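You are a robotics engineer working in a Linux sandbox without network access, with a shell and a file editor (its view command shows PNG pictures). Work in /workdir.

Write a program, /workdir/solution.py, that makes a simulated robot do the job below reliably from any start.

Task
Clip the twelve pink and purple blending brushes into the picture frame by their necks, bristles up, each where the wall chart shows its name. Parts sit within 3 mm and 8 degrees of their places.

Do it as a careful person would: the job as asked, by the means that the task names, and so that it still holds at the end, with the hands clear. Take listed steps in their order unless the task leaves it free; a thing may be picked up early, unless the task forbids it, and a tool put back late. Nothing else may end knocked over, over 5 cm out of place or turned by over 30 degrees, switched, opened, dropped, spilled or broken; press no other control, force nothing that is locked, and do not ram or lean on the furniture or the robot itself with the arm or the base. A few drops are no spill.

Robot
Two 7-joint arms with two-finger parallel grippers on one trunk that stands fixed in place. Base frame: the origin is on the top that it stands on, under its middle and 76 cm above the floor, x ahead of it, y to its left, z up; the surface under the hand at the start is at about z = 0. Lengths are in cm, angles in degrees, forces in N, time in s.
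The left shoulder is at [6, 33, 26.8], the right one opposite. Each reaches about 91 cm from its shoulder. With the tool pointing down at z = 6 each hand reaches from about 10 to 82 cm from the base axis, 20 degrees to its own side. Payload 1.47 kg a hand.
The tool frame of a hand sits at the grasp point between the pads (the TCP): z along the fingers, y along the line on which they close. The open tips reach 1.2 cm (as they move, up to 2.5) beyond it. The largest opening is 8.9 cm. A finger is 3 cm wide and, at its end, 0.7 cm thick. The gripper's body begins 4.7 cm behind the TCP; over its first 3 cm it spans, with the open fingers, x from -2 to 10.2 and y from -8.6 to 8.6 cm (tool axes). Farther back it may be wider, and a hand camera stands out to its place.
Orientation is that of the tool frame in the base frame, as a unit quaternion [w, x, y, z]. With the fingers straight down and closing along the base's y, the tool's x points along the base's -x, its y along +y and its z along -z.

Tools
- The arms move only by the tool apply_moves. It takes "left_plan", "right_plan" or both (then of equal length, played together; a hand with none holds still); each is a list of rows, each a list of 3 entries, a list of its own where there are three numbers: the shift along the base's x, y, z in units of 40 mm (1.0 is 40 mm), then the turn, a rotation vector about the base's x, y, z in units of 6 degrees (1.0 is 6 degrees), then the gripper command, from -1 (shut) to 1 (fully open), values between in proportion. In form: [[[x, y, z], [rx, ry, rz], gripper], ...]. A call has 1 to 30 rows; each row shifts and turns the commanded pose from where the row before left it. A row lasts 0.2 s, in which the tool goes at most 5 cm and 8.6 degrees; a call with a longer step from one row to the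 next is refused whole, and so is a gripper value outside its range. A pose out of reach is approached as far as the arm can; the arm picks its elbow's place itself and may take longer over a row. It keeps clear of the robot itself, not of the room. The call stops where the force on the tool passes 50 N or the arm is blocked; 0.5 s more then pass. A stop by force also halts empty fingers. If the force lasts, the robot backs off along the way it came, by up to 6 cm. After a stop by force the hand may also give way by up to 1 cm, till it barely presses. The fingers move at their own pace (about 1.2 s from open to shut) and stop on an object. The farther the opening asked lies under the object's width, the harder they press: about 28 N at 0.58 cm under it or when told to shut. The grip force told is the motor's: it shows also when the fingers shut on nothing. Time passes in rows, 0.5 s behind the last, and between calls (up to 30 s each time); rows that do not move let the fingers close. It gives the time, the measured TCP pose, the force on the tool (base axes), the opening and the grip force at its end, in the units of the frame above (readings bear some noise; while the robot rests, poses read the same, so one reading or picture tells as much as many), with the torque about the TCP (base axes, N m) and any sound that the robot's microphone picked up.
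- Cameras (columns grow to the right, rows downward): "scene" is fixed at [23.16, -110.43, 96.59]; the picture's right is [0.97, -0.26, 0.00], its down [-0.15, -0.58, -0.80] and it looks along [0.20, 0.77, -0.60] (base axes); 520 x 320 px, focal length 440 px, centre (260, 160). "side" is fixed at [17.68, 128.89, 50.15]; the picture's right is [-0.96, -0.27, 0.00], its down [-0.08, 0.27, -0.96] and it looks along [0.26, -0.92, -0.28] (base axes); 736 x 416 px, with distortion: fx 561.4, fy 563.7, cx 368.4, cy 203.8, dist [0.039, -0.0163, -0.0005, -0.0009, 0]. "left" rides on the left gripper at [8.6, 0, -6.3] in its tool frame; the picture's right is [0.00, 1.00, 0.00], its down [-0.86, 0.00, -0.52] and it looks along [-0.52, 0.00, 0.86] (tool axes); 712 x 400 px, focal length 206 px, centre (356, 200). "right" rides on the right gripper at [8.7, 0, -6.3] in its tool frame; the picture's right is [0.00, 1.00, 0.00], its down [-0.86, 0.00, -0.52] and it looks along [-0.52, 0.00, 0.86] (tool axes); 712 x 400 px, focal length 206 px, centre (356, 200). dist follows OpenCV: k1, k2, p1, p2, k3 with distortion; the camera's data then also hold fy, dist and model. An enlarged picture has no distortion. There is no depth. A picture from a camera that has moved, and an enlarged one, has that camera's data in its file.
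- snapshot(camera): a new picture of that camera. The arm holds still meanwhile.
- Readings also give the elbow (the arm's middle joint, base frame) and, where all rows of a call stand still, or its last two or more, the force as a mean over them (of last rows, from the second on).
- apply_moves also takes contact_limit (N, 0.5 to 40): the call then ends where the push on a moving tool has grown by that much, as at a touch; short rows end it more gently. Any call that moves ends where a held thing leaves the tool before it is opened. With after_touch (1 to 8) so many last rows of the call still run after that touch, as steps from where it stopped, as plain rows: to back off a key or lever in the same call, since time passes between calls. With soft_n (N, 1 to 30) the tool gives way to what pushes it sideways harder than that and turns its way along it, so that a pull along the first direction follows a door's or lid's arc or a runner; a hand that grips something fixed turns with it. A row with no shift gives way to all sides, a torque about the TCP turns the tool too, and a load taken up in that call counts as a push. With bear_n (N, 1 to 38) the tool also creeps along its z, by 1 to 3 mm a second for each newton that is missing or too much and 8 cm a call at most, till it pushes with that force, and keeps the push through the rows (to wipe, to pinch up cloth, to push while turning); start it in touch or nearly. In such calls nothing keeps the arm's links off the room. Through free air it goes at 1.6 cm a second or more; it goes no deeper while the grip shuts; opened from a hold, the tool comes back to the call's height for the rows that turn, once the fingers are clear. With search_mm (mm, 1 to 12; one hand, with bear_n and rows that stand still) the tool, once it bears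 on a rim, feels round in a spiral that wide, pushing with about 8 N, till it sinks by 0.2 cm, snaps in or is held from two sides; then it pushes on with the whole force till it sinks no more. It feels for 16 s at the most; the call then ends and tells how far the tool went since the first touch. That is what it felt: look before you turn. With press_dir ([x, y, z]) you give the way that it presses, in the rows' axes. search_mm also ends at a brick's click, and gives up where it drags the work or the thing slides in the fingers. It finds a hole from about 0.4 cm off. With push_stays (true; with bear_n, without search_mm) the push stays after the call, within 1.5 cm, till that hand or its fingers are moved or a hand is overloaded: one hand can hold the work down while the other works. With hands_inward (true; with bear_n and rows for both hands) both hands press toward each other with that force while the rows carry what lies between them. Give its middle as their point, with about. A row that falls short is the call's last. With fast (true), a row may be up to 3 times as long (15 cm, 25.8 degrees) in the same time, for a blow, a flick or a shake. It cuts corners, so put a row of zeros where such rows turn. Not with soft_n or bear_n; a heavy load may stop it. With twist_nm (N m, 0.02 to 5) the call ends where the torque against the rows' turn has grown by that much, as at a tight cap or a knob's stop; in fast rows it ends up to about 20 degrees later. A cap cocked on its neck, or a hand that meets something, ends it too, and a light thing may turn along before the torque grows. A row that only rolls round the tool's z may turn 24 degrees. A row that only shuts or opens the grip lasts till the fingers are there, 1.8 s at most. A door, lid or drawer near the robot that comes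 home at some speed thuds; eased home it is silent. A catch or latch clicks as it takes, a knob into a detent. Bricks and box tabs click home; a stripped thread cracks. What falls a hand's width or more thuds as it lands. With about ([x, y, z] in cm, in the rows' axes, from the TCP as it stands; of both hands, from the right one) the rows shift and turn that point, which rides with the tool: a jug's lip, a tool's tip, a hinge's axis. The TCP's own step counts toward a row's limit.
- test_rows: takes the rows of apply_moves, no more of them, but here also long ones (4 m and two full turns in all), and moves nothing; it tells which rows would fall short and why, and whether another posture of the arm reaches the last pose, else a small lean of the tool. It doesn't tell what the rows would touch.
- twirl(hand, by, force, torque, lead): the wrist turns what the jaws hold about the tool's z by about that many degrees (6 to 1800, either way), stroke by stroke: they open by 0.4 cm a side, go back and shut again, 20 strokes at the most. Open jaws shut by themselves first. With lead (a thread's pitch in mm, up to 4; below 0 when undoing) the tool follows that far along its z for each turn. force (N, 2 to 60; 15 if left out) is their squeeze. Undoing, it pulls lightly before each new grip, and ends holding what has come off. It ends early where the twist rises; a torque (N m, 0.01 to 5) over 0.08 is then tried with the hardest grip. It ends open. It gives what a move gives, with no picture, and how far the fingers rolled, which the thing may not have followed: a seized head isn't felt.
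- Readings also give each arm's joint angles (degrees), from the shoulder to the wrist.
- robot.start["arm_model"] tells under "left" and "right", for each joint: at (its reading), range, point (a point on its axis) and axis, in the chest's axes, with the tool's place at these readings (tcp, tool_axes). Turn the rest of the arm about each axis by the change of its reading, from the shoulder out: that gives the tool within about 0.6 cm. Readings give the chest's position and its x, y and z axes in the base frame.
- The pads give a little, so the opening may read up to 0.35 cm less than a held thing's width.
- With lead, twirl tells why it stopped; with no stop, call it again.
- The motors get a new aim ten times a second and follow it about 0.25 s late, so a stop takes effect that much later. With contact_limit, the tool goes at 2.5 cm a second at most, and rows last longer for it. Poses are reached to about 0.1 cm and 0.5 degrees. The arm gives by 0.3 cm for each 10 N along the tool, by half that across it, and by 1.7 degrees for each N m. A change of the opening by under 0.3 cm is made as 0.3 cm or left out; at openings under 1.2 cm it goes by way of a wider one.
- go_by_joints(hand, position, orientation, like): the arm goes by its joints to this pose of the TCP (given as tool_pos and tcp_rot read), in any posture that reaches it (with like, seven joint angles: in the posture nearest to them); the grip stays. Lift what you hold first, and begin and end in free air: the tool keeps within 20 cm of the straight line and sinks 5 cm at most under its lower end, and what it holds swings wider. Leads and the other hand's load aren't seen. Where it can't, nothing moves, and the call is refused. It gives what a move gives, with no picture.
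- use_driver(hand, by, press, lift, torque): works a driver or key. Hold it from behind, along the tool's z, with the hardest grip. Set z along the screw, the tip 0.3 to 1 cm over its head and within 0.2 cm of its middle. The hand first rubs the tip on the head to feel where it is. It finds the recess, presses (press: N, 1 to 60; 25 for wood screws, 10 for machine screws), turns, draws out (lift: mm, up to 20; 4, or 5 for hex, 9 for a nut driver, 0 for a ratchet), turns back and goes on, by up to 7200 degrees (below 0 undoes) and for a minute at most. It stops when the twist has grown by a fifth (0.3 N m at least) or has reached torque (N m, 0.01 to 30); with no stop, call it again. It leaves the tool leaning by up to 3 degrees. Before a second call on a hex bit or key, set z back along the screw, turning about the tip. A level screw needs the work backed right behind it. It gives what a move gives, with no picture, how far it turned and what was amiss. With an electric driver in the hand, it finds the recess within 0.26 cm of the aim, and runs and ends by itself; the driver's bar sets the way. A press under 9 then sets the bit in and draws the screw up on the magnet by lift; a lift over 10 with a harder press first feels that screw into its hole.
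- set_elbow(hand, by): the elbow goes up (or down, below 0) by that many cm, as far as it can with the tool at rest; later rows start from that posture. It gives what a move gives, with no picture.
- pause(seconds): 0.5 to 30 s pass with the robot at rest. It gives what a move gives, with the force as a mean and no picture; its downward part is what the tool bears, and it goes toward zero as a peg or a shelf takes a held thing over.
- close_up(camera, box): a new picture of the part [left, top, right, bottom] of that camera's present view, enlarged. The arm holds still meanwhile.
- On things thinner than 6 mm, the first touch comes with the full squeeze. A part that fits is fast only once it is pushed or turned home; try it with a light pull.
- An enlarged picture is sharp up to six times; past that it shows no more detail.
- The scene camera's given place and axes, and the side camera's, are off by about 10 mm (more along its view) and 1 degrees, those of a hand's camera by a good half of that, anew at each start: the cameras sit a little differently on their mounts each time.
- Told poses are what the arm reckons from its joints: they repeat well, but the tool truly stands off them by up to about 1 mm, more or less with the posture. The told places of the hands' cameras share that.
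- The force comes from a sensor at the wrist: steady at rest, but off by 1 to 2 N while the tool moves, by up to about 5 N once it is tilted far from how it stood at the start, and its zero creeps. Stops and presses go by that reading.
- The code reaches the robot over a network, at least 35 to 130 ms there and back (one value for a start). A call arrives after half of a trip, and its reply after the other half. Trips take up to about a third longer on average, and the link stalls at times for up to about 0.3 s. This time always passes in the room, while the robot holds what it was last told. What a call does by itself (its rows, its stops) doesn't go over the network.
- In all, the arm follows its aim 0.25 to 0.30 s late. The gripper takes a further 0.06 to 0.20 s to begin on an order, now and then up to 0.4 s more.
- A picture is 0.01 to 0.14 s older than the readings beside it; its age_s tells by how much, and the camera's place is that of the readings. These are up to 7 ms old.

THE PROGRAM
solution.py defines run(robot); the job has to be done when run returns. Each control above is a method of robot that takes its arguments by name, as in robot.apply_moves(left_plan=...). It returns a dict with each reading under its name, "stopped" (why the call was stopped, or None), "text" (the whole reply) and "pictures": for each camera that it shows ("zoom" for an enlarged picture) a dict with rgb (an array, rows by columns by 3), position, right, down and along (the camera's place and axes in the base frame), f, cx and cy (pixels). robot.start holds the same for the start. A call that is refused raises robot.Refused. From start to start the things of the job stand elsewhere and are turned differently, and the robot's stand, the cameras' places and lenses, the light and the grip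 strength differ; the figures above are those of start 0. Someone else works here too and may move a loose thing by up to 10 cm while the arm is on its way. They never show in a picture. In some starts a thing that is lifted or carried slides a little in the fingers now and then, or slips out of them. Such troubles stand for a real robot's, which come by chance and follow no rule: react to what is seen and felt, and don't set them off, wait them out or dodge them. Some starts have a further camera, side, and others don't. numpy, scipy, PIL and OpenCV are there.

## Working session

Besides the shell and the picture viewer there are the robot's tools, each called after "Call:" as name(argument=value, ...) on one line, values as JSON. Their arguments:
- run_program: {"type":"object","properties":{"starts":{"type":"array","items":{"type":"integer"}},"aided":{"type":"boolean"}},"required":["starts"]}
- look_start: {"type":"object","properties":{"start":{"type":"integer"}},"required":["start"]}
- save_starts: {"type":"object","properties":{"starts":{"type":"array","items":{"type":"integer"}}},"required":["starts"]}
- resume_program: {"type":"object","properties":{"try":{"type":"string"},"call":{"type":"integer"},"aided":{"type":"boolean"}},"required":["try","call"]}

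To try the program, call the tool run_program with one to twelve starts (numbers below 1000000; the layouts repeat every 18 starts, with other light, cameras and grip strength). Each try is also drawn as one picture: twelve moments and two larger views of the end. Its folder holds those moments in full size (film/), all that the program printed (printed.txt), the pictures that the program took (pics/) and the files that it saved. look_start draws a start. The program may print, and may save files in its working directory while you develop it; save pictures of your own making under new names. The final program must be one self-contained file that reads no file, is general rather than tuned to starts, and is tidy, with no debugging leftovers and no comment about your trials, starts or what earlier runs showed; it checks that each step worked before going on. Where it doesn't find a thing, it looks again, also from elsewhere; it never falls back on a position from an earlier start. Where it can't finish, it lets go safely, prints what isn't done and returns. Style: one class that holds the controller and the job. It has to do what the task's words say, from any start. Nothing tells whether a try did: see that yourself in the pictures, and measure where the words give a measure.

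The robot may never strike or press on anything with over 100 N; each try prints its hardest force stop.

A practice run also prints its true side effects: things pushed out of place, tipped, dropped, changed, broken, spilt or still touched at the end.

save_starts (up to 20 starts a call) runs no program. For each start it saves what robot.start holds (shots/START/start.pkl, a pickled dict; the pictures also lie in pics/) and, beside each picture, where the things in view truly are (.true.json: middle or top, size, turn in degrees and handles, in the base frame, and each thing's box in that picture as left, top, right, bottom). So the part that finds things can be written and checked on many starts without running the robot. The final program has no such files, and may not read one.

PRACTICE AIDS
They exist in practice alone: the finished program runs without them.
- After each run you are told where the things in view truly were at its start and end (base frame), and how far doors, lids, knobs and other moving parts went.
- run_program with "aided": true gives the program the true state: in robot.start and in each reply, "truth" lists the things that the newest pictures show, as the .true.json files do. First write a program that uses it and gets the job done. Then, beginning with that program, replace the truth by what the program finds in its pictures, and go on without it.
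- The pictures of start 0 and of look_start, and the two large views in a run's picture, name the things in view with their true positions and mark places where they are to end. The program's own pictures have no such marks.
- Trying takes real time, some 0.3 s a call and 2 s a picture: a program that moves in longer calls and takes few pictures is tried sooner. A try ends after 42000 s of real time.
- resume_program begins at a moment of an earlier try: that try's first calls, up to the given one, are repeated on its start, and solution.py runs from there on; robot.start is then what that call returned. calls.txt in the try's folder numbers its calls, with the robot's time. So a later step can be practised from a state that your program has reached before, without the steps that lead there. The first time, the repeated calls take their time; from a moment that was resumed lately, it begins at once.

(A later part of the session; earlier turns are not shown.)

```bash
cd /workdir; cat src/4_reading.py; cat src/dev_tail.py; cat build.py; cat tmp/inject.py; cat lg.sh; ls; ls runs* 2>/dev/null | tail -30
```

```text
    # ---------------------------------------------------------------- chart and labels

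    def printed_area(self, view):
        """Points on the rays through the corners of the largest printed area in a view."""
        pixels = np.dstack(np.indices(view.rgb.shape[:2])[::-1])
        rays = np.dstack([(pixels - view.centre) / view.f, np.ones(pixels.shape[:2])]) @ view.axes.T
        points = view.position + 25 * rays
        grey = cv2.GaussianBlur(view.rgb.min(-1).astype(np.float32), (0, 0), 0.8)
        ink = grey < 0.9 * cv2.morphologyEx(grey, cv2.MORPH_CLOSE, np.ones((9, 9), np.uint8))
        ink = (ink & self.visible(view, points, 0.3)).astype(np.uint8)
        lines = cv2.morphologyEx(ink, cv2.MORPH_OPEN, np.ones((1, 51), np.uint8))
        ink[cv2.dilate(lines, np.ones((5, 25), np.uint8)) > 0] = 0
        for step, size in ((cv2.MORPH_CLOSE, 21), (cv2.MORPH_OPEN, 31)):
            ink = cv2.morphologyEx(ink, step, np.ones((size, size), np.uint8))
        count, _, stats, _ = cv2.connectedComponentsWithStats(ink)
        if count < 2:
            return None
        left, top, width, height, _ = stats[1 + stats[1:, 4].argmax()]
        low, high = np.maximum([left - 10, top - 10], 0), np.minimum([left + width + 10, top + height + 10], PICTURE - 1)
        return points[[low[1], high[1]], [low[0], high[0]]]

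    @staticmethod
    def chart_cells(view):
        """Upright pictures of the chart's twelve cells in reading order; None unless all of them show."""
        image = np.ascontiguousarray(view.rgb[::-1, ::-1])
        grey = cv2.GaussianBlur(image.mean(-1).astype(np.float32), (0, 0), 0.7)
        shade = grey / np.maximum(cv2.morphologyEx(grey, cv2.MORPH_CLOSE, np.ones((7, 7), np.uint8)), 1)
        for level in (0.9, 0.93, 0.86, 0.95, 0.8):
            count, labels, stats, _ = cv2.connectedComponentsWithStats((shade > level).astype(np.uint8), None, 4)
            quads = []
            for k in np.flatnonzero((stats[:, 4] > 2500) & (stats[:, 3] > 1.4 * stats[:, 2])):
                hull = cv2.convexHull(np.argwhere(labels == k)[:, ::-1].astype(np.float32))[:, 0]
                quad = hull[(hull @ np.array([[-1, 1, 1, -1], [-1, -1, 1, 1]])).argmax(0)]
                whole = (quad > 1).all() and (quad < PICTURE - 2).all()
                if k and whole and cv2.contourArea(quad) > 0.88 * cv2.contourArea(hull):
                    quads.append(quad)
            areas = np.array([cv2.contourArea(quad) for quad in quads])
            if len(quads) == 12 and areas.min() > 0.5 * areas.max():
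                quads.sort(key=lambda quad: quad[:, 1].mean())
                quads = [q for row in (quads[:6], quads[6:]) for q in sorted(row, key=lambda quad: quad[:, 0].mean())]
                flat = np.float32([[3, 3], [157, 3], [157, 357], [3, 357]])
                return [cv2.warpPerspective(image, cv2.getPerspectiveTransform(quad, flat), (160, 360),
                                            flags=cv2.INTER_CUBIC).astype(np.float32) for quad in quads]
        return None

    @staticmethod
    def trimmed(ink):
        """One line of lettering, cut to its letters and scaled to a standard height."""
        rows = np.flatnonzero(ink.mean(1) > 0.35 * np.percentile(ink.mean(1), 80))
        ink = ink[rows[0]:rows[-1] + 1]
        columns = np.flatnonzero(ink.max(0) > 0.5)
        if len(columns) < 2:
            return np.zeros((LETTER, LETTER), np.float32)
        ink = ink[:, columns[0]:columns[-1] + 1]
        return cv2.resize(ink, (max(round(ink.shape[1] * LETTER / len(ink)), 1), LETTER), interpolation=cv2.INTER_AREA)

    def name_in(self, cell):
        """The name in a cell of the chart, set in one line."""
        white = np.median(np.r_[cell[20:220, 15:40], cell[20:220, 120:145]], (0, 1))
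        dark = 1 - (cell / white).max(-1)[238:355, 4:156]
        ink = np.clip(dark / np.percentile(dark, 97), 0, 1)
        bands = np.flatnonzero(np.diff(np.r_[0, (ink[:, 6:-6] > 0.6).sum(1) > 5, 0])).reshape(-1, 2)
        parts = []
        for top, bottom in bands[bands[:, 1] - bands[:, 0] > 10]:
            parts += [self.trimmed(ink[top:bottom]), np.zeros((LETTER, LETTER // 2), np.float32)]
        return np.hstack(parts[:-1]) if parts else None

    def lettering(self, view, pose):
        """The band along a brush's handle that has the most upright strokes, which is its label's lettering."""
        along, across = np.meshgrid(np.arange(-7.4, 0.4, 0.02), np.arange(0.7, -0.71, -0.02))
        width, thickness, middle = (np.interp(along, HANDLE[:, 0], HANDLE[:, k]) for k in (1, 2, 3))
        height = middle + thickness * np.sqrt(np.maximum(1 - (across / (width + 1e-6)) ** 2, 0))
        image = cv2.GaussianBlur(self.sample(view, to_base(pose, np.dstack([along, across, height]))), (0, 0), 0.6)
        ink = cv2.morphologyEx(image, cv2.MORPH_TOPHAT, np.ones((1, 25), np.uint8)).min(-1) * (np.abs(across) < width)
        rows, columns = np.indices(ink.shape)
        options = [self.pick(ink, np.dstack([columns, rows + lean * (columns - 170)]))
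                   for lean in np.arange(-0.07, 0.071, 0.01)]
        strokes = np.array([np.sqrt(np.abs(np.diff(option)) + 0.5).mean(1) for option in options])
        sums = np.cumsum(strokes, 1)
        merits = [(2 * (sums[:, 3 + size:-3] - sums[:, 3:-3 - size]) - (sums[:, 6 + size:] - sums[:, :-6 - size])
                   - (size - 6) * np.percentile(strokes, 20)) / np.sqrt(size) for size in range(18, 27)]
        size = int(np.argmax([merit.max() for merit in merits]))
        option, top = np.unravel_index(merits[size].argmax(), merits[size].shape)
        band = options[option][top + 4:top + 22 + size]
        return cv2.resize(band, (round(band.shape[1] * LETTER / len(band)), LETTER), interpolation=cv2.INTER_AREA)

    @staticmethod
    def likeness(label, name):
        """How well a name shows in a line of lettering, up to 1, with the widths of its letters left free."""
        def columns(line):
            line = cv2.GaussianBlur(np.pad(line, ((0, 0), (6, 6))), (0, 0), 1.0)
            patches = np.vstack([line[:, k:k + line.shape[1] - 8] for k in range(0, 9, 2)]).T
            patches = patches - patches.mean(1, keepdims=True)
            size = np.linalg.norm(patches, axis=1, keepdims=True)
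            return patches / np.hypot(size, 0.1 * np.percentile(size, 80) + 1e-6)

        alike = columns(name) @ columns(label).T
        straight, stayed = np.zeros(alike.shape[1]), np.zeros(alike.shape[1])
        for row in alike:
            before = np.r_[-1e3, -1e3, np.maximum(straight, stayed)]
            straight, stayed = row + np.maximum(before[1:-1], before[:-2] - 0.4), row + straight - 0.4
        return straight.max() / len(alike)

    # ---------------------------------------------------------------- frame and table

    def top_view(self, views):
        """A map of the table, each point taken from the view that sees it most steeply, as shares of its white."""
        image, steepest = np.zeros(TABLE.shape, np.float32), np.zeros(TABLE.shape[:2])
        for view in views:
            steep = -unit(TABLE - view.position)[..., 2] * self.visible(view, TABLE, 0.4)
            colours = self.sample(view, TABLE)
            seen = colours[steep > 0.6]
            white = np.median(seen[seen.sum(1) >= np.percentile(seen.sum(1), 50)], 0)
            take = steep > np.maximum(steepest, 0.5)
            image[take], steepest[take] = colours[take] / white, steep[take]
        return image

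    def frame_in(self, view):
        """The rough pose of the frame's inside, a light rectangle ringed by black, in a view from high up."""
        top = self.top_view([view]).max(-1)
        light = np.where(top > 0, np.clip(6 * top - 2.7, -1, 1), 0).astype(np.float32)
        depths = np.array([-0.7, -0.4, -0.15, 0.15, 0.4, 0.7])
        best = (-np.inf, None)
        for yaw in range(-44, 45, 2):
            cells = np.round(frame_edge(depths) @ turn([yaw, 0, 0]).T / CELL).astype(int) + 110
            kernel = np.zeros((221, 221), np.float32)
            np.add.at(kernel, (cells[..., 0], cells[..., 1]), -np.sign(depths)[:, None])
            score = cv2.filter2D(light, -1, kernel, borderType=cv2.BORDER_CONSTANT)
            if score.max() > best[0]:
                best = (score.max(), np.r_[TABLE[np.unravel_index(score.argmax(), score.shape)][:2], BACKING, yaw, 0, 0])
        return best[1]

    def fit_frame(self, view, frame):
        """Draws the frame's inner edge to where a view first turns dark. None if it doesn't lie there."""
        image = np.log(view.rgb.max(-1).astype(np.float32) + 12)
        edge, beyond = frame_edge([0, 1])
        normals, depths = beyond - edge, np.linspace(-1.5, 1.5, 121)
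        rows = np.c_[normals[:, :2], np.radians(np.cross(edge, normals)[:, 2])]
        for reach in (1.2, 0.6, 0.4):
            lines = to_base(frame, edge[:, None] + normals[:, None] * depths[:, None])
            drop = cv2.filter2D(self.pick(image, self.project(view, lines)), -1, np.sign(np.r_[6:-7:-1])[None] / 6)
            crest = (drop > 0.3) & (drop >= np.roll(drop, 1, 1)) & (drop >= np.roll(drop, -1, 1)) & (abs(depths) < reach)
            clear = crest.any(1) & self.visible(view, lines[:, ::30], 0.4).all(1)
            if min(clear[:100].sum(), clear[100:200].sum()) < 15:
                return None
            offsets = depths[crest.argmax(1)][clear]
            x, y, yaw = least_squares(lambda change: np.r_[rows[clear] @ change - offsets, 0.1 * change], np.zeros(3),
                                      loss='cauchy', f_scale=reach / 4).x
            frame = compose(frame, np.array([x, y, 0, yaw, 0, 0]))
        return frame if np.median(np.abs(offsets)) < 0.2 else None

    def room_in(self, top):
        """A map of how far each point of the table is from anything that lies on it or wasn't seen."""
        tints = self.tints(200 * top, 1.0)
        slope = np.linalg.norm(np.dstack(np.gradient(tints, axis=(0, 1))), axis=-1)
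        bare = (slope < 0.04) & (top.min(-1) > 0.55) & (np.ptp(top, axis=-1) < 0.15)
        bare[[0, -1]] = bare[:, [0, -1]] = False
        return cv2.distanceTransform(bare.astype(np.uint8), cv2.DIST_L2, 5) * CELL

    def floor_at(self, place):
        """The height of what a brush lies on at this place."""
        inside = self.frame is not None and (
            np.abs(to_local(self.frame, place)[:2]) < np.array(FRAME_INSIDE) / 2).all()
        return BACKING if inside else 0.0

    def clip_near(self, view, pose, radius):
        """The pose of the clip that a view shows near this one, and the share of its edges that show."""
        normals = unit(np.cross(CLIP_DIRECTIONS, CLIP_POINTS - to_local(pose, view.position)))
        for reach, step, yaws in ((radius, 0.06, [0]), (0.08, 0.02, np.arange(-4, 4.1, 0.5))):
            span = np.arange(-reach, reach + step / 2, step)
            poses = pose + np.array(list(product(span, span, [0], yaws, [0], [0])))
            scores = self.edge_support(view, poses, CLIP_POINTS, normals, len(yaws) == 1).mean(1)
            pose = poses[scores.argmax()]
        return pose, scores.max()

    def clips_in(self, view, x):
        """The poses, in the frame's axes, of the clips that a view shows in a row about x, from left to right."""
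        found = [self.clip_near(view, compose(self.frame, np.array([x, y, 0, 0, 0, 0])), 1.2) for y in range(-11, 12)]
        clips = []
        for pose, score in sorted(found, key=lambda clip: -clip[1]):
            clip = compose(invert(self.frame), pose)
            if score > 0.4 and all(abs(clip[1] - other[1]) > 2.5 for other in clips):
                clips.append(clip)
        return sorted(clips, key=lambda clip: -clip[1])


import pickle, time, traceback, sys, os
np.set_printoptions(suppress=True, precision=2, linewidth=220)
T0 = time.time(); cv2.setNumThreads(1)
LOG = open('log.txt', 'w')
def log(*a):
    print(*a, file=LOG, flush=True)

class Dev(BrushRack):
    def __init__(s, robot):
        super().__init__(robot); s.views = []; s.true = None; s.n = 0
    def call(s, name, **kw):
        s.n += 1
        r = super().call(name, **kw) if not s.carried else s.call2(name, kw)
        if r.get('truth') is not None: s.true = r['truth']
        if r['stopped'] and ('as much as was asked' not in str(r['stopped']) or kw.get('contact_limit', 0) > 5): log('   STOP', s.now['clock'], name, str(r['stopped'])[:260])
        if name == 'go_by_joints': log('   BY JOINTS', kw['hand'], np.round(kw['position'], 1), np.round(s.now[kw['hand'] + '_joint angles']))
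        for k in r:
            if 'sound' in k and r[k]: log('   SOUND', s.now['clock'], r[k])
        return r
    def call2(s, name, kw):
        try: return super().call(name, **kw)
        except RuntimeError:
            log('   SLIP', s.now['clock'], s.now['stopped'], s.pose('left'), s.pose('right')); raise
    def view_of(s, hand, picture):
        v = super().view_of(hand, picture)
        f = sys._getframe(2); v.tag = f.f_code.co_name + '<' + f.f_back.f_code.co_name
        v.hand = hand; v.truth = s.true; v.clock = s.now['clock']; v.k = len(s.views); v.joints = s.now[hand + '_joint angles']
        v.carried = None if s.carried is None else {k: np.copy(x) for k, x in vars(s.carried).items() if isinstance(x, np.ndarray)}
        v.frame = np.copy(s.frame)
        s.views.append(v)
        if len(s.views) > 12: s.views[-12].edges = None
        if s.free is not None:
            for o in s.views[:-12]:
                if o.rgb.ndim == 3: o.rgb = cv2.imencode('.png', o.rgb)[1]
        return v
    def reaches(s, hand, *poses):
        t = s.robot.test_rows(**{hand + '_plan': s.rows(hand, poses, 25, 45)})['text']
        if 'fall short' in t and sys._getframe(1).f_code.co_name != 'choose_grasp': log('   SHORT', sys._getframe(1).f_code.co_name, hand, s.pose(hand).round(), poses[-1].round(), t[:200].replace('\n', ' '))
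        return 'fall short' not in t
    def move(s, hand, *poses, **o):
        r = super().move(hand, *poses, **o)
        if not r and not s.now['stopped']: log('   MISS', sys._getframe(1).f_code.co_name, hand, poses[-1].round(1), s.pose(hand).round(1), np.round(s.now[hand + '_joint angles']), s.now['text'][:150].replace('\n', ' '))
        return r
    def tb(s):
        return np.array([(*t['centre'], t['yaw'], t['tilt']) for t in s.true or [] if t['name'] == 'blending brush']).reshape(-1, 5)
    def dump(s):
        out = []
        for v in s.views:
            d = dict(vars(v)); d['edges'] = None; d['rgb'] = cv2.imencode('.png', v.rgb)[1] if v.rgb.ndim == 3 else v.rgb; out.append(d)
        plain = lambda L: [vars(b) for b in L]
        pickle.dump(dict(views=out, mount=s.mount, names=s.names, frame=s.frame, clips=s.clips, free=s.free,
                         brushes=plain(s.brushes)), open('dev.pkl', 'wb'))

    def sight(s, hand, index, brush):
        f0 = s.frame.copy()
        q = super().sight(hand, index, brush)
        log('      sight', s.neck_error(index, brush.pose), 'frame+', (s.frame - f0)[:2], 'held', brush.held, 'op', s.now[hand + '_opening'], 'F', s.now[hand + '_force'], 'Fh', s.now[OTHER[hand] + '_force'], 'q', np.round(s.q, 2))
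        s.err(brush.pose); return q
    def clip_near(s, *a):
        r = super().clip_near(*a); s.q = [r[1], 0]; return r
    def advance(s, index, brush):
        if getattr(s, 'troubles', 0) >= getattr(s, 'patience', 25): raise KeyError('too many troubles')
        try: super().advance(index, brush)
        except RuntimeError as e:
            s.troubles = getattr(s, 'troubles', 0) + 1; log(f"  {s.now['clock']:.0f}s v{len(s.views)-1} TROUBLE {e}"); raise
    def fill(s, index):
        super().fill(index)
        log(f"{s.now['clock']:.0f}s [{time.time() - T0:.0f}] v{len(s.views) - 1} FILL {index} {index in s.clipped} frame", s.frame)
    def examine(s, place, points, height, radius):
        r = super().examine(place, points, height, radius)
        log(f"    {s.now['clock']:.0f}s v{len(s.views)-1} examine", place[:2], radius, [(b.pose.round(1).tolist(), round(float(b.quality), 2)) for b in r if radius < 5 or not s.lies_flat(b.pose) and b.quality > 0.4])
        if radius < 5:
            for b in r: s.err(b.pose, 'exam')
        return r
    def fit(s, *a):
        r = super().fit(*a); s.q = [getattr(s, 'q', [0])[0], r[1]]; return r
    def feel_neck(s, hand, index):
        h = s.carried.held.copy()
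        try: super().feel_neck(hand, index)
        finally:
            if s.carried: log('      tip', (s.carried.held - h)[4].round(2), 'F', s.now[hand + '_force'], 'tool', s.pose(hand), 'q', np.round(s.now[hand + '_joint angles']))
    def err(s, pose, tag=''):
        t = s.tb()
        if len(t):
            c = to_base(pose, [0, 0, 0.62]); k = np.linalg.norm(t[:, :3] - c, axis=1).argmin()
            log('         true', tag, t[k], 'seen-true', np.r_[c - t[k, :3], wrap(pose[3] - t[k, 3])])
    def take(s, hand, brush, g):
        super().take(hand, brush, g); log(f"   {s.now['clock']:.0f}s v{len(s.views)-1} take", hand, brush.pose, brush.grasp, 'op', s.now[hand + '_opening'], 'q', np.round(s.q[1], 2)); s.err(brush.pose, 'take')

def traced(name):
    f = getattr(BrushRack, name)
    def g(s, *a, **k):
        def short(x):
            if isinstance(x, SimpleNamespace): return f'v{x.k}' if hasattr(x, 'k') else 'B' + str(getattr(x, 'pose', ''))
            if isinstance(x, (list, tuple)): return '[' + ','.join(short(y) for y in x[:7]) + ']'
            if isinstance(x, np.ndarray) and x.size > 20: return 'A'
            if isinstance(x, (float, np.floating)): return f'{x:.2f}'
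            return str(x)
        s.depth = getattr(s, 'depth', 0) + 1
        try: r = getattr(super(Dev, s), name)(*a, **k)
        except Exception as e:
            log(' ' * s.depth + f"{s.now['clock']:.0f}s v{len(s.views) - 1} {name} FAILED {e}"); raise
        finally: s.depth -= 1
        log(' ' * s.depth + f"{s.now['clock']:.0f}s [{time.time() - T0:.0f}] v{len(s.views) - 1} {name}({', '.join(short(x) for x in a)}) -> {short(r)}")
        return r
    setattr(Dev, name, g)
for n in TRACE: traced(n)

def run(robot):
    d = Dev(robot); t = time.time()
    try:
        d.run()
    except Exception:
        traceback.print_exc(file=sys.stdout); log(traceback.format_exc())
    finally:
        log('mount', d.mount, 'frame', d.frame)
        if d.clips: log('clips', np.array([compose(d.frame, c) for c in d.clips])[:, [0, 1, 3]].ravel())
        for b in d.brushes: log('loose', b.pose, round(b.quality, 2), None if b.reading is None else (int(b.reading.argmax()), np.sort(b.reading)[-2:]))
        print('real', round(time.time() - t), 'clock', d.now['clock'], 'views', len(d.views), 'calls', d.n)
        d.dump()
import sys,glob
src=''.join(open(f).read() for f in sorted(glob.glob('/workdir/src/[1-9]_*.py')))
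if 'final' in sys.argv:
    src+='\n\ndef run(robot):\n    BrushRack(robot).run()\n'
else:
    src+='\nTRACE='+repr(open('/workdir/src/trace.txt').read().split())+open('/workdir/src/dev_tail.py').read()
    for a in sys.argv[1:]:
        if a.endswith('.py'): src+='\n'+open(a).read()
open('/workdir/solution.py','w').write(src); compile(src,'s','exec'); print(src.count('\n'),'lines')
import re
defined=set(re.findall(r'def (\w+)\(',src))|set(re.findall(r'\b(?:self|s)\.(\w+)(?:, self\.\w+)* = ',src))|set(re.findall(r', self\.(\w+) = ',src))
print('missing:',set(re.findall(r'self\.(\w+)',src))-defined)
import symtable,builtins
top=symtable.symtable(src,'s','exec'); names={x.get_name() for x in top.get_symbols() if x.is_assigned() or x.is_imported()}|set(dir(builtins))
def walk(t):
    for x in t.get_symbols():
        if x.is_global() and x.is_referenced() and x.get_name() not in names: print('undefined',x.get_name(),t.get_name())
    for c in t.get_children(): walk(c)
walk(top)

_call = Dev.call
def _inject(s, name, **kw):
    if not hasattr(s, 'rng'): s.rng = np.random.default_rng(int(abs(s.robot.start['pictures']['scene']['position'][0]) * 1000)); s.drops = 0
    b = s.carried
    if b and name == 'apply_moves' and 'contact_limit' not in kw and sys._getframe(2).f_code.co_name == 'travel' or b and name == 'apply_moves' and sys._getframe(3).f_code.co_name == 'travel':
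        plan = kw.get(b.hand + '_plan')
        if plan and len(plan) > 4 and s.drops < 7 and s.rng.random() < 0.4:
            k = int(s.rng.integers(1, len(plan) - 2)); s.drops += 1
            s.carried = None; g = 2 * (s.now[b.hand + '_opening'] + 1.2) / WIDE_OPEN - 1
            _call(s, name, **{b.hand + '_plan': plan[:k] + [r[:2] + [g] for r in plan[k:k + 3]]})
            b.pose = compose(s.pose(b.hand), b.held); s.grip[b.hand] = 3.0
            log('   INJECT', s.now['clock'], b.pose)
            raise RuntimeError('the brush slipped (injected)')
    return _call(s, name, **kw)
Dev.call = _inject
#!/bin/bash
# lg.sh RUN from to : condensed log
grep -v "^ *true\|sight\|tip \|SOUND" runs/$1/log.txt | sed -n "$2,$3p" | sed 's/  */ /g; s/\[ /[/g; s/ \]/]/g' | cut -c1-${4:-190}
base.txt
build.py
cal1.py
det1.py
det2.py
dev_base.py
dv.py
ed.py
geo.py
lg.sh
mod1.py
mont.py
pics
runs
shots
show.py
solution.py
src
src_v1
src_v2
st.py
start0
t1.py
t10.py
t11.py
t12.py
t13.py
t14.py
t15.py
t16.py
t17.py
t18.py
t2.py
t3.py
t4.py
t5.py
t6.py
t7.py
t8.py
t9.py
tmp
tv.py
012_start18
012_start19
012_start29
013_start36
014_start20
014_start23
014_start37
014_start47
015_start20
016_start20
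017_start38
018_start38
018_start39
019_start20
019_start54
019_start55
019_start56
019_start57
019_start58
019_start59
019_start65
020_start72
020_start73
020_start75
020_start77
020_start83
021_start101
021_start90
021_start93
021_start95
```

```bash
cd /workdir; python build.py final; cp -r src src_v3; cp solution.py tmp/final_v3.py
```

```text
1454 lines
missing: set()
```

Call:
run_program(starts=[114,115,118,123])

```text
start 114: the program ran to its end; ended at 861 s after 683 calls; force stops 0; side effects: none; picture: runs/022_start114/film.png
truly, at the start (base frame, cm): blending brush middle [37.4, 25.5, 1.2], turned -1.0 degrees; blending brush middle [37.8, 21.9, 1.2], turned 8.0 degrees; blending brush middle [36.6, 17.6, 1.2], turned -11.0 degrees; blending brush middle [32.5, -27.9, 1.2], turned 9.0 degrees; blending brush middle [33.7, -31.0, 1.2], turned -5.0 degrees; blending brush middle [32.8, -34.4, 1.2], turned -1.0 degrees; blending brush middle [21.8, 23.3, 1.2], turned -59.0 degrees; blending brush middle [18.2, -38.9, 1.2], turned -84.0 degrees; blending brush middle [32.6, -37.3, 1.2], turned 1.0 degrees; blending brush middle [32.9, -40.3, 1.2], turned 5.0 degrees; blending brush middle [43.4, -47.7, 1.2], turned 7.0 degrees; blending brush middle [32.2, -42.9, 1.2], turned 4.0 degrees; first lower clip tongue middle [40.4, 3.4, 1.6], turned to -0.0 degrees (shut 0.0, open 28.0); sixth lower clip tongue middle [40.4, -15.7, 1.6], turned to -0.0 degrees (shut 0.0, open 28.0); second lower clip tongue middle [40.5, -0.5, 1.6], turned to -0.0 degrees (shut 0.0, open 28.0); fifth lower clip tongue middle [40.7, -12.1, 1.6], turned to -0.0 degrees (shut 0.0, open 28.0)
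truly, at the end (base frame, cm): blending brush middle [53.6, 4.2, 2.1], turned 1.0 degrees; blending brush middle [53.7, -0.2, 2.1], turned 0.0 degrees; blending brush middle [53.6, -4.6, 2.1], turned 0.0 degrees; blending brush middle [53.6, -9.3, 2.1], turned -1.0 degrees; blending brush middle [53.5, -12.7, 2.1], turned 0.0 degrees; blending brush middle [53.5, -16.4, 2.1], turned 0.0 degrees; blending brush middle [38.3, 3.2, 2.1], turned 0.0 degrees; blending brush middle [38.3, -0.6, 2.1], turned -1.0 degrees; blending brush middle [38.4, -4.6, 2.1], turned 1.0 degrees; blending brush middle [38.4, -8.5, 2.1], turned 1.0 degrees; blending brush middle [38.4, -12.2, 2.1], turned 1.0 degrees; blending brush middle [38.1, -15.7, 2.1], turned -1.0 degrees; blank card middle [30.0, 41.5, 0.0], turned -86.0 degrees; label strip middle [31.2, -55.6, 0.1], its own corners [[29.1, -52.5, 0.1], [32.5, -59.1, 0.1], [33.3, -58.7, 0.1], [29.9, -52.1, 0.1]], 100% lying open; blank card middle [29.0, 56.5, 0.0], turned -97.0 degrees; label strip middle [25.2, -54.1, 0.1], its own corners [[25.3, -50.6, 0.2], [24.2, -57.5, 0.3], [25.1, -57.6, 0.3], [26.2, -50.7, 0.2]], 100% lying open
truly, parts that move: first lower clip tongue turns from 0 (shut) to 28 (open) degrees: -0 at the start, -0 to -0 on the way, -0 at the end; sixth lower clip tongue turns from 0 (shut) to 28 (open) degrees: -0 at the start, -0 to 0.6 on the way, -0 at the end; second lower clip tongue turns from 0 (shut) to 28 (open) degrees: -0 at the start, -0 to -0 on the way, -0 at the end; fifth lower clip tongue turns from 0 (shut) to 28 (open) degrees: -0 at the start, -0 to -0 on the way, -0 at the end; loose clip tongue turns from 0 (shut) to 28 (open) degrees: -0 at the start, -0 to -0 on the way, -0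 at the end; fourth upper clip tongue turns from 0 (shut) to 28 (open) degrees: -0 at the start, -0 to -0 on the way, -0 at the end; fifth upper clip tongue turns from 0 (shut) to 28 (open) degrees: -0 at the start, -0 to -0 on the way, -0 at the end; third upper clip tongue turns from 0 (shut) to 28 (open) degrees: -0 at the start, -0 to -0 on the way, -0 at the end
Clip 6: the brush does not sit in its place.
Clip 6: the fingers did not get the brush.
Clip 6: the brush slipped out of the fingers.
All twelve brushes are clipped in.

start 115: the program ran to its end; ended at 750 s after 620 calls; force stops 0; side effects: none; picture: runs/022_start115/film.png
truly, at the start (base frame, cm): blending brush middle [37.4, 30.5, 1.2], turned -1.0 degrees; blending brush middle [37.8, 26.9, 1.2], turned 8.0 degrees; blending brush middle [36.6, 22.6, 1.2], turned -11.0 degrees; blending brush middle [32.5, -22.9, 1.2], turned 9.0 degrees; blending brush middle [33.7, -26.0, 1.2], turned -5.0 degrees; blending brush middle [32.8, -29.4, 1.2], turned -1.0 degrees; blending brush middle [20.2, 28.8, 1.2], turned 79.0 degrees; blending brush middle [21.1, -32.0, 1.2], turned -85.0 degrees; blending brush middle [32.6, -32.3, 1.2], turned 1.0 degrees; blending brush middle [32.9, -35.3, 1.2], turned 5.0 degrees; blending brush middle [37.8, -43.0, 1.2], turned 16.0 degrees; blending brush middle [32.2, -37.9, 1.2], turned 4.0 degrees; first lower clip tongue middle [40.4, 8.4, 1.6], turned to -0.0 degrees (shut 0.0, open 28.0); second lower clip tongue middle [40.5, 4.5, 1.6], turned to -0.0 degrees (shut 0.0, open 28.0); first upper clip tongue middle [55.8, 9.4, 1.6], turned to -0.0 degrees (shut 0.0, open 28.0); third lower clip tongue middle [40.5, 0.5, 1.6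], turned to -0.0 degrees (shut 0.0, open 28.0)
truly, at the end (base frame, cm): blending brush middle [53.4, 9.4, 2.1], turned 2.0 degrees; blending brush middle [53.5, 5.0, 2.1], turned 1.0 degrees; blending brush middle [53.5, 0.6, 2.1], turned 0.0 degrees; blending brush middle [53.4, -3.9, 2.1], turned -1.0 degrees; blending brush middle [53.4, -7.5, 2.1], turned 0.0 degrees; blending brush middle [53.3, -11.1, 2.1], turned 0.0 degrees; blending brush middle [37.9, 8.5, 2.1], turned 0.0 degrees; blending brush middle [38.1, 4.5, 2.1], turned -1.0 degrees; blending brush middle [38.1, 0.6, 2.1], turned 1.0 degrees; blending brush middle [38.3, -3.4, 2.1], turned 1.0 degrees; blending brush middle [38.3, -7.1, 2.1], turned 2.0 degrees; blending brush middle [37.9, -10.7, 2.1], turned -1.0 degrees; blank card middle [30.0, 46.5, 0.0], turned -86.0 degrees; label strip middle [31.2, -50.6, 0.1], its own corners [[29.1, -47.5, 0.1], [32.5, -54.1, 0.1], [33.3, -53.7, 0.1], [29.9, -47.1, 0.1]], 100% lying open; label strip middle [28.0, -51.3, 0.0], its own corners [[26.6, -47.8, 0.1], [28.5, -55.1, 0.1], [29.3, -54.8, 0.1], [27.5, -47.6, 0.1]], 100% lying open; label strip middle [35.8, -53.6, 0.1], its own corners [[36.3, -50.3, 0.3], [34.4, -56.6, 0.3], [35.3, -56.9, 0.3], [37.1, -50.6, 0.3]], 100% lying open
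truly, parts that move: first lower clip tongue turns from 0 (shut) to 28 (open) degrees: -0 at the start, -0 to -0 on the way, -0 at the end; second lower clip tongue turns from 0 (shut) to 28 (open) degrees: -0 at the start, -0 to -0 on the way, -0 at the end; first upper clip tongue turns from 0 (shut) to 28 (open) degrees: -0 at the start, -0 to -0 on the way, -0 at the end; third lower clip tongue turns from 0 (shut) to 28 (open) degrees: -0 at the start, -0 to -0 on the way, -0 at the end; sixth lower clip tongue turns from 0 (shut) to 28 (open) degrees: -0 at the start, -0 to -0 on the way, -0 at the end; loose clip tongue turns from 0 (shut) to 28 (open) degrees: -0 at the start, -0 to -0 on the way, -0 at the end; loose clip tongue turns from 0 (shut) to 28 (open) degrees: -0 at the start, -0 to -0 on the way, -0 at the end; loose clip tongue turns from 0 (shut) to 28 (open) degrees: -0 at the start, -0 to -0 on the way, -0 at the end
Clip 8: the brush slipped out of the fingers.
All twelve brushes are clipped in.

start 118: the program ran to its end; ended at 2902 s after 1999 calls; force stops 0; side effects: none; picture: runs/022_start118/film.png
truly, at the start (base frame, cm): blending brush middle [37.4, 35.5, 1.2], turned -1.0 degrees; blending brush middle [37.8, 31.9, 1.2], turned 8.0 degrees; blending brush middle [36.6, 27.6, 1.2], turned -11.0 degrees; blending brush middle [32.5, -17.9, 1.2], turned 9.0 degrees; blending brush middle [33.7, -21.0, 1.2], turned -5.0 degrees; blending brush middle [32.8, -24.4, 1.2], turned -1.0 degrees; blending brush middle [21.8, 37.3, 1.2], turned -97.0 degrees; blending brush middle [18.7, -29.0, 1.2], turned -100.0 degrees; blending brush middle [32.6, -27.3, 1.2], turned 1.0 degrees; blending brush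 middle [32.9, -30.3, 1.2], turned 5.0 degrees; blending brush middle [37.6, -39.1, 1.2], turned 8.0 degrees; blending brush middle [32.2, -32.9, 1.2], turned 4.0 degrees; sixth lower clip tongue middle [40.4, -5.7, 1.6], turned to -0.0 degrees (shut 0.0, open 28.0); fifth lower clip tongue middle [40.7, -2.1, 1.6], turned to -0.0 degrees (shut 0.0, open 28.0); loose clip tongue middle [45.7, -25.5, 0.7], turned to -0.0 degrees (shut 0.0, open 28.0); sixth upper clip tongue middle [55.7, -6.3, 1.6], turned to -0.0 degrees (shut 0.0, open 28.0)
truly, at the end (base frame, cm): blending brush middle [54.1, 14.6, 2.1], turned 1.0 degrees; blending brush middle [54.2, 10.2, 2.1], turned 0.0 degrees; blending brush middle [54.3, 5.8, 2.1], turned 0.0 degrees; blending brush middle [54.1, 27.0, 1.1], turned -1.0 degrees; blending brush middle [54.4, -2.3, 2.1], turned -1.0 degrees; blending brush middle [54.0, -6.0, 2.1], turned -1.0 degrees; blending brush middle [38.9, 13.8, 2.1], turned 0.0 degrees; blending brush middle [38.9, 9.8, 2.1], turned -1.0 degrees; blending brush middle [38.9, 5.8, 2.1], turned 0.0 degrees; blending brush middle [39.0, 2.0, 2.1], turned 0.0 degrees; blending brush middle [39.0, -1.7, 2.1], turned 2.0 degrees; blending brush middle [38.8, -5.3, 2.1], turned -1.0 degrees; label strip middle [31.2, -45.6, 0.1], its own corners [[29.1, -42.5, 0.1], [32.5, -49.1, 0.1], [33.3, -48.7, 0.1], [29.9, -42.1, 0.1]], 100% lying open; label strip middle [35.8, -48.6, 0.1], its own corners [[36.3, -45.3, 0.3], [34.5, -51.6, 0.3], [35.3, -51.9, 0.3], [37.1, -45.6, 0.3]], 100% lying open; label strip middle [28.0, -46.3, 0.0], its own corners [[26.6, -42.8, 0.1], [28.5, -50.1, 0.1], [29.3, -49.8, 0.1], [27.5, -42.6, 0.1]], 100% lying open; blank card middle [28.7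, 50.2, 0.0], turned -80.0 degrees
truly, parts that move: sixth lower clip tongue turns from 0 (shut) to 28 (open) degrees: -0 at the start, -0 to -0 on the way, -0 at the end; fifth lower clip tongue turns from 0 (shut) to 28 (open) degrees: -0 at the start, -0 to 9.7 on the way, -0 at the end; loose clip tongue turns from 0 (shut) to 28 (open) degrees: -0 at the start, -0 to -0 on the way, -0 at the end; sixth upper clip tongue turns from 0 (shut) to 28 (open) degrees: -0 at the start, -0 to -0 on the way, -0 at the end; fourth lower clip tongue turns from 0 (shut) to 28 (open) degrees: -0 at the start, -0 to -0 on the way, -0 at the end; loose clip tongue turns from 0 (shut) to 28 (open) degrees: -0 at the start, -0 to -0 on the way, -0 at the end; loose clip tongue turns from 0 (shut) to 28 (open) degrees: -0 at the start, -0 to -0 on the way, -0 at the end; third upper clip tongue turns from 0 (shut) to 28 (open) degrees: -0 at the start, -0 to -0 on the way, -0 at the end
Clip 1: the brush slipped out of the fingers.
Clip 7: the brush does not sit in its place.
Clip 4: the brush slipped out of the fingers.
Not done: clips [4].

start 123: the program ran to its end; ended at 774 s after 628 calls; force stops 0; side effects: none; picture: runs/022_start123/film.png
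truly, at the start (base frame, cm): blending brush middle [37.4, 40.5, 1.2], turned -1.0 degrees; blending brush middle [37.7, 36.9, 1.2], turned 8.0 degrees; blending brush middle [38.2, 32.4, 1.2], turned -8.0 degrees; blending brush middle [32.5, -12.9, 1.2], turned 9.0 degrees; blending brush middle [33.7, -16.0, 1.2], turned -5.0 degrees; blending brush middle [32.8, -19.4, 1.2], turned -1.0 degrees; blending brush middle [17.9, 38.6, 1.2], turned -69.0 degrees; blending brush middle [20.0, -24.0, 1.2], turned 100.0 degrees; blending brush middle [32.6, -22.3, 1.2], turned 1.0 degrees; blending brush middle [32.9, -25.3, 1.2], turned 5.0 degrees; blending brush middle [38.0, -33.2, 1.2], turned 17.0 degrees; blending brush middle [32.2, -27.9, 1.2], turned 4.0 degrees; sixth upper clip tongue middle [55.7, -1.3, 1.6], turned to -0.0 degrees (shut 0.0, open 28.0); fifth upper clip tongue middle [55.9, 2.4, 1.6], turned to -0.0 degrees (shut 0.0, open 28.0); fourth upper clip tongue middle [55.8, 5.9, 1.6], turned to -0.0 degrees (shut 0.0, open 28.0); sixth lower clip tongue middle [40.4, -0.7, 1.6], turned to -0.0 degrees (shut 0.0, open 28.0)
truly, at the end (base frame, cm): blending brush middle [53.6, 19.8, 2.1], turned 1.0 degrees; blending brush middle [53.7, 15.4, 2.1], turned 0.0 degrees; blending brush middle [53.7, 10.9, 2.1], turned 0.0 degrees; blending brush middle [53.7, 6.3, 2.1], turned -1.0 degrees; blending brush middle [53.8, 2.8, 2.1], turned 1.0 degrees; blending brush middle [53.7, -0.8, 2.1], turned 0.0 degrees; blending brush middle [38.3, 18.8, 2.1], turned 0.0 degrees; blending brush middle [38.4, 14.8, 2.1], turned 0.0 degrees; blending brush middle [38.4, 10.8, 2.1], turned 1.0 degrees; blending brush middle [38.5, 6.9, 2.1], turned 1.0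 degrees; blending brush middle [38.5, 3.3, 2.1], turned 3.0 degrees; blending brush middle [38.3, -0.4, 2.1], turned 0.0 degrees; next key middle [38.3, -57.8, 4.2], slid to -0.0 (shut 0.0, open 0.3); blending brush middle [37.1, 44.3, 1.2], turned -1.0 degrees; label strip middle [35.8, -43.6, 0.1], its own corners [[36.3, -40.3, 0.3], [34.5, -46.6, 0.3], [35.3, -46.9, 0.3], [37.1, -40.6, 0.3]], 100% lying open; loose clip tongue middle [25.7, -51.7, 1.1], turned to -0.0 degrees (shut 0.0, open 28.0)
truly, parts that move: sixth upper clip tongue turns from 0 (shut) to 28 (open) degrees: -0 at the start, -0 to 8.3 on the way, -0 at the end; fifth upper clip tongue turns from 0 (shut) to 28 (open) degrees: -0 at the start, -0 to -0 on the way, -0 at the end; fourth upper clip tongue turns from 0 (shut) to 28 (open) degrees: -0 at the start, -0 to -0 on the way, -0 at the end; sixth lower clip tongue turns from 0 (shut) to 28 (open) degrees: -0 at the start, -0 to -0 on the way, -0 at the end; loose clip tongue turns from 0 (shut) to 28 (open) degrees: -0 at the start, -0 to -0 on the way, -0 at the end; loose clip tongue turns from 0 (shut) to 28 (open) degrees: -0 at the start, -0 to -0 on the way, -0 at the end; loose clip tongue turns from 0 (shut) to 28 (open) degrees: -0 at the start, -0 to -0 on the way, -0 at the end; first lower clip tongue turns from 0 (shut) to 28 (open) degrees: -0 at the start, -0 to -0 on the way, -0 at the end
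Clip 2: the brush slipped out of the fingers.
Clip 6: the brush slipped out of the fingers.
All twelve brushes are clipped in.
```

```bash
cd /workdir; ls runs/022_start118 runs/022_start118/film; ls runs/022_start118/pics | wc -l; head -3 runs/022_start118/calls.txt; grep -n -i "left the tool" runs/022_start118/calls.txt | head; cat runs/022_start118/printed.txt
```

```text
runs/022_start118:
calls.txt
film
film.png
pics
printed.txt
solution.py

runs/022_start118/film:
00_0s.png
01_51s.png
02_142s.png
03_226s.png
04_360s.png
05_746s.png
06_938s.png
07_1287s.png
08_1584s.png
09_2000s.png
10_2739s.png
11_2902s.png
950
1 0.1 s test_rows
2 5.9 s apply_moves
3 6.0 s test_rows
Clip 1: the brush slipped out of the fingers.
Clip 7: the brush does not sit in its place.
Clip 4: the brush slipped out of the fingers.
Not done: clips [4].
```

View /workdir/runs/022_start118/film.png

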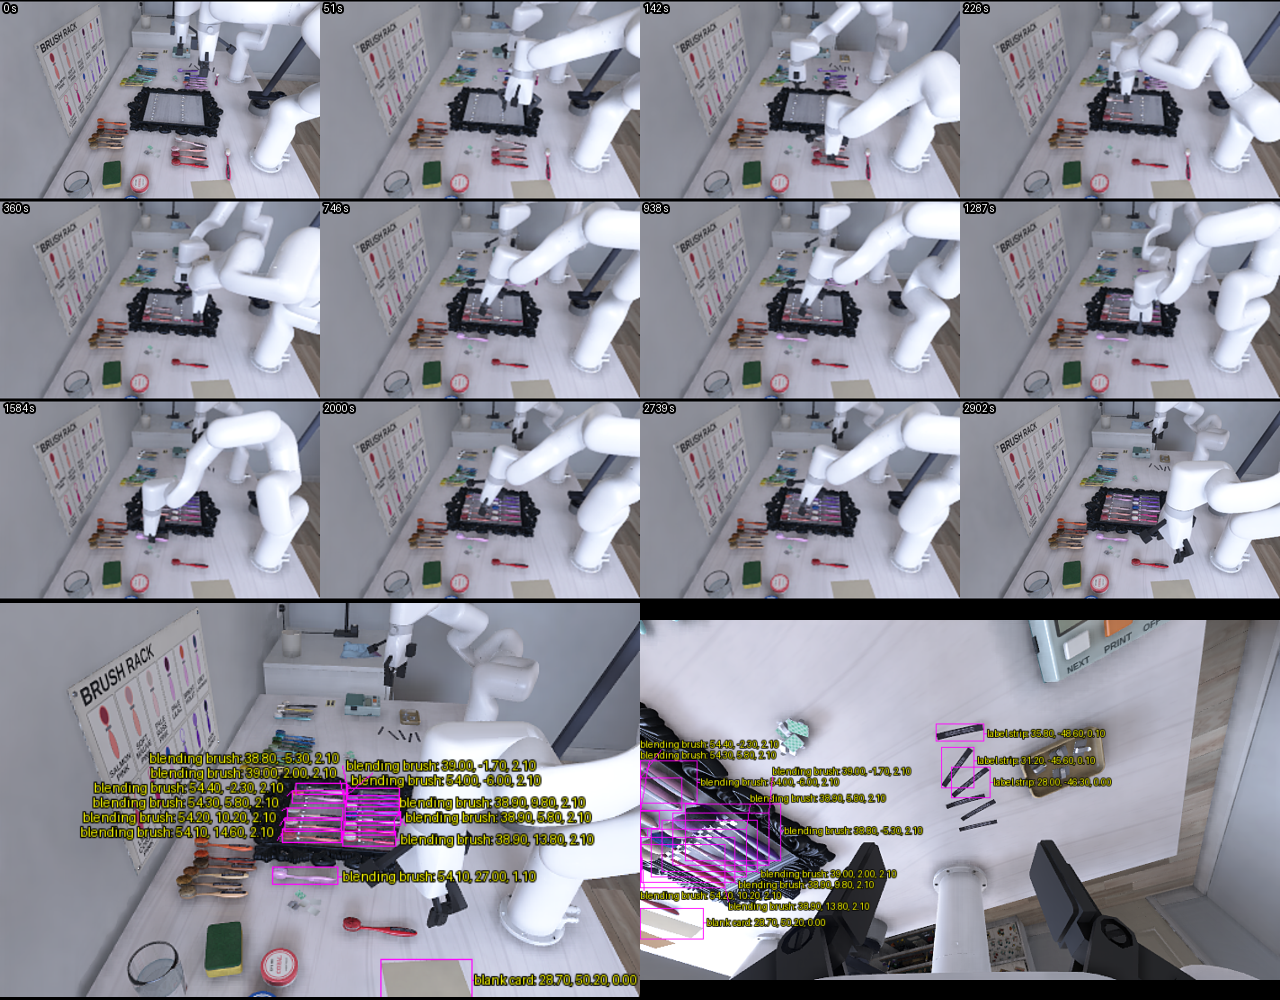

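```bash
cd /workdir; ls runs/022_start118/pics | sed -n '200,260p' | tr '\n' ' '; awk 'NR%60==0' runs/022_start118/calls.txt | tr '\n' ';'; cat mont.py | head -30
```

```text
121_zoom.png 1221_zoom.json 1221_zoom.png 1224_zoom.json 1224_zoom.png 1227_zoom.json 1227_zoom.png 1230_zoom.json 1230_zoom.png 1233_zoom.json 1233_zoom.png 1236_zoom.json 1236_zoom.png 1240_zoom.json 1240_zoom.png 124_zoom.json 124_zoom.png 1253_zoom.json 1253_zoom.png 1256_zoom.json 1256_zoom.png 1259_zoom.json 1259_zoom.png 1263_zoom.json 1263_zoom.png 1266_zoom.json 1266_zoom.png 1269_zoom.json 1269_zoom.png 1273_zoom.json 1273_zoom.png 127_zoom.json 127_zoom.png 1286_zoom.json 1286_zoom.png 1289_zoom.json 1289_zoom.png 1292_zoom.json 1292_zoom.png 1295_zoom.json 1295_zoom.png 1298_zoom.json 1298_zoom.png 1301_zoom.json 1301_zoom.png 1305_zoom.json 1305_zoom.png 1318_zoom.json 1318_zoom.png 131_zoom.json 131_zoom.png 1321_zoom.json 1321_zoom.png 1324_zoom.json 1324_zoom.png 1328_zoom.json 1328_zoom.png 1331_zoom.json 1331_zoom.png 1334_zoom.json 1334_zoom.png 60 73.3 s apply_moves;120 134.1 s test_rows;180 208.2 s apply_moves;240 292.6 s close_up;300 390.9 s apply_moves;360 477.5 s apply_moves;420 570.5 s close_up;480 668.7 s apply_moves;540 762.9 s test_rows;600 852.7 s apply_moves;660 947.0 s test_rows;720 1036.0 s close_up;780 1113.1 s apply_moves;840 1174.9 s apply_moves;900 1252.1 s apply_moves;960 1322.4 s close_up;1020 1390.1 s close_up;1080 1480.3 s test_rows;1140 1574.2 s test_rows;1200 1673.1 s close_up;1260 1757.3 s apply_moves;1320 1861.7 s test_rows;1380 1972.7 s apply_moves;1440 2073.9 s test_rows;1500 2162.5 s close_up;1560 2258.0 s apply_moves;1620 2335.9 s test_rows;1680 2431.5 s close_up;1740 2529.2 s apply_moves;1800 2613.4 s test_rows;1860 2704.5 s apply_moves;1920 2795.6 s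 test_rows;1980 2880.4 s test_rows;import sys,cv2,numpy as np
def mont(files,out,cols=2,scale=1.0):
    ims=[]
    for f in files:
        im=cv2.imread(f) if isinstance(f,str) else f.copy()
        if scale!=1: im=cv2.resize(im,None,fx=scale,fy=scale,interpolation=cv2.INTER_AREA if scale<1 else cv2.INTER_CUBIC)
        if isinstance(f,str): cv2.putText(im,f.split('/')[-1][:-4],(4,16),0,0.55,(0,0,255),1)
        ims.append(im)
    H=max(i.shape[0] for i in ims);W=max(i.shape[1] for i in ims)
    rows=(len(ims)+cols-1)//cols
    o=np.zeros((rows*H,cols*W,3),np.uint8)
    for k,i in enumerate(ims): o[k//cols*H:k//cols*H+i.shape[0],k%cols*W:k%cols*W+i.shape[1]]=i
    cv2.imwrite(out,o)
if __name__=='__main__':
    mont(sys.argv[4:],sys.argv[1],int(sys.argv[2]),float(sys.argv[3]))
```

```bash
cd /workdir; L=$(ls runs/022_start118/pics/*.png | awk -F'/' '{split($4,a,"_"); if (a[1]>=280 && a[1]<=420) print a[1], $0}' | sort -n | cut -d' ' -f2); echo $L | wc -w; python mont.py tmp/m.png 6 0.36 $L
```

```text
25
```

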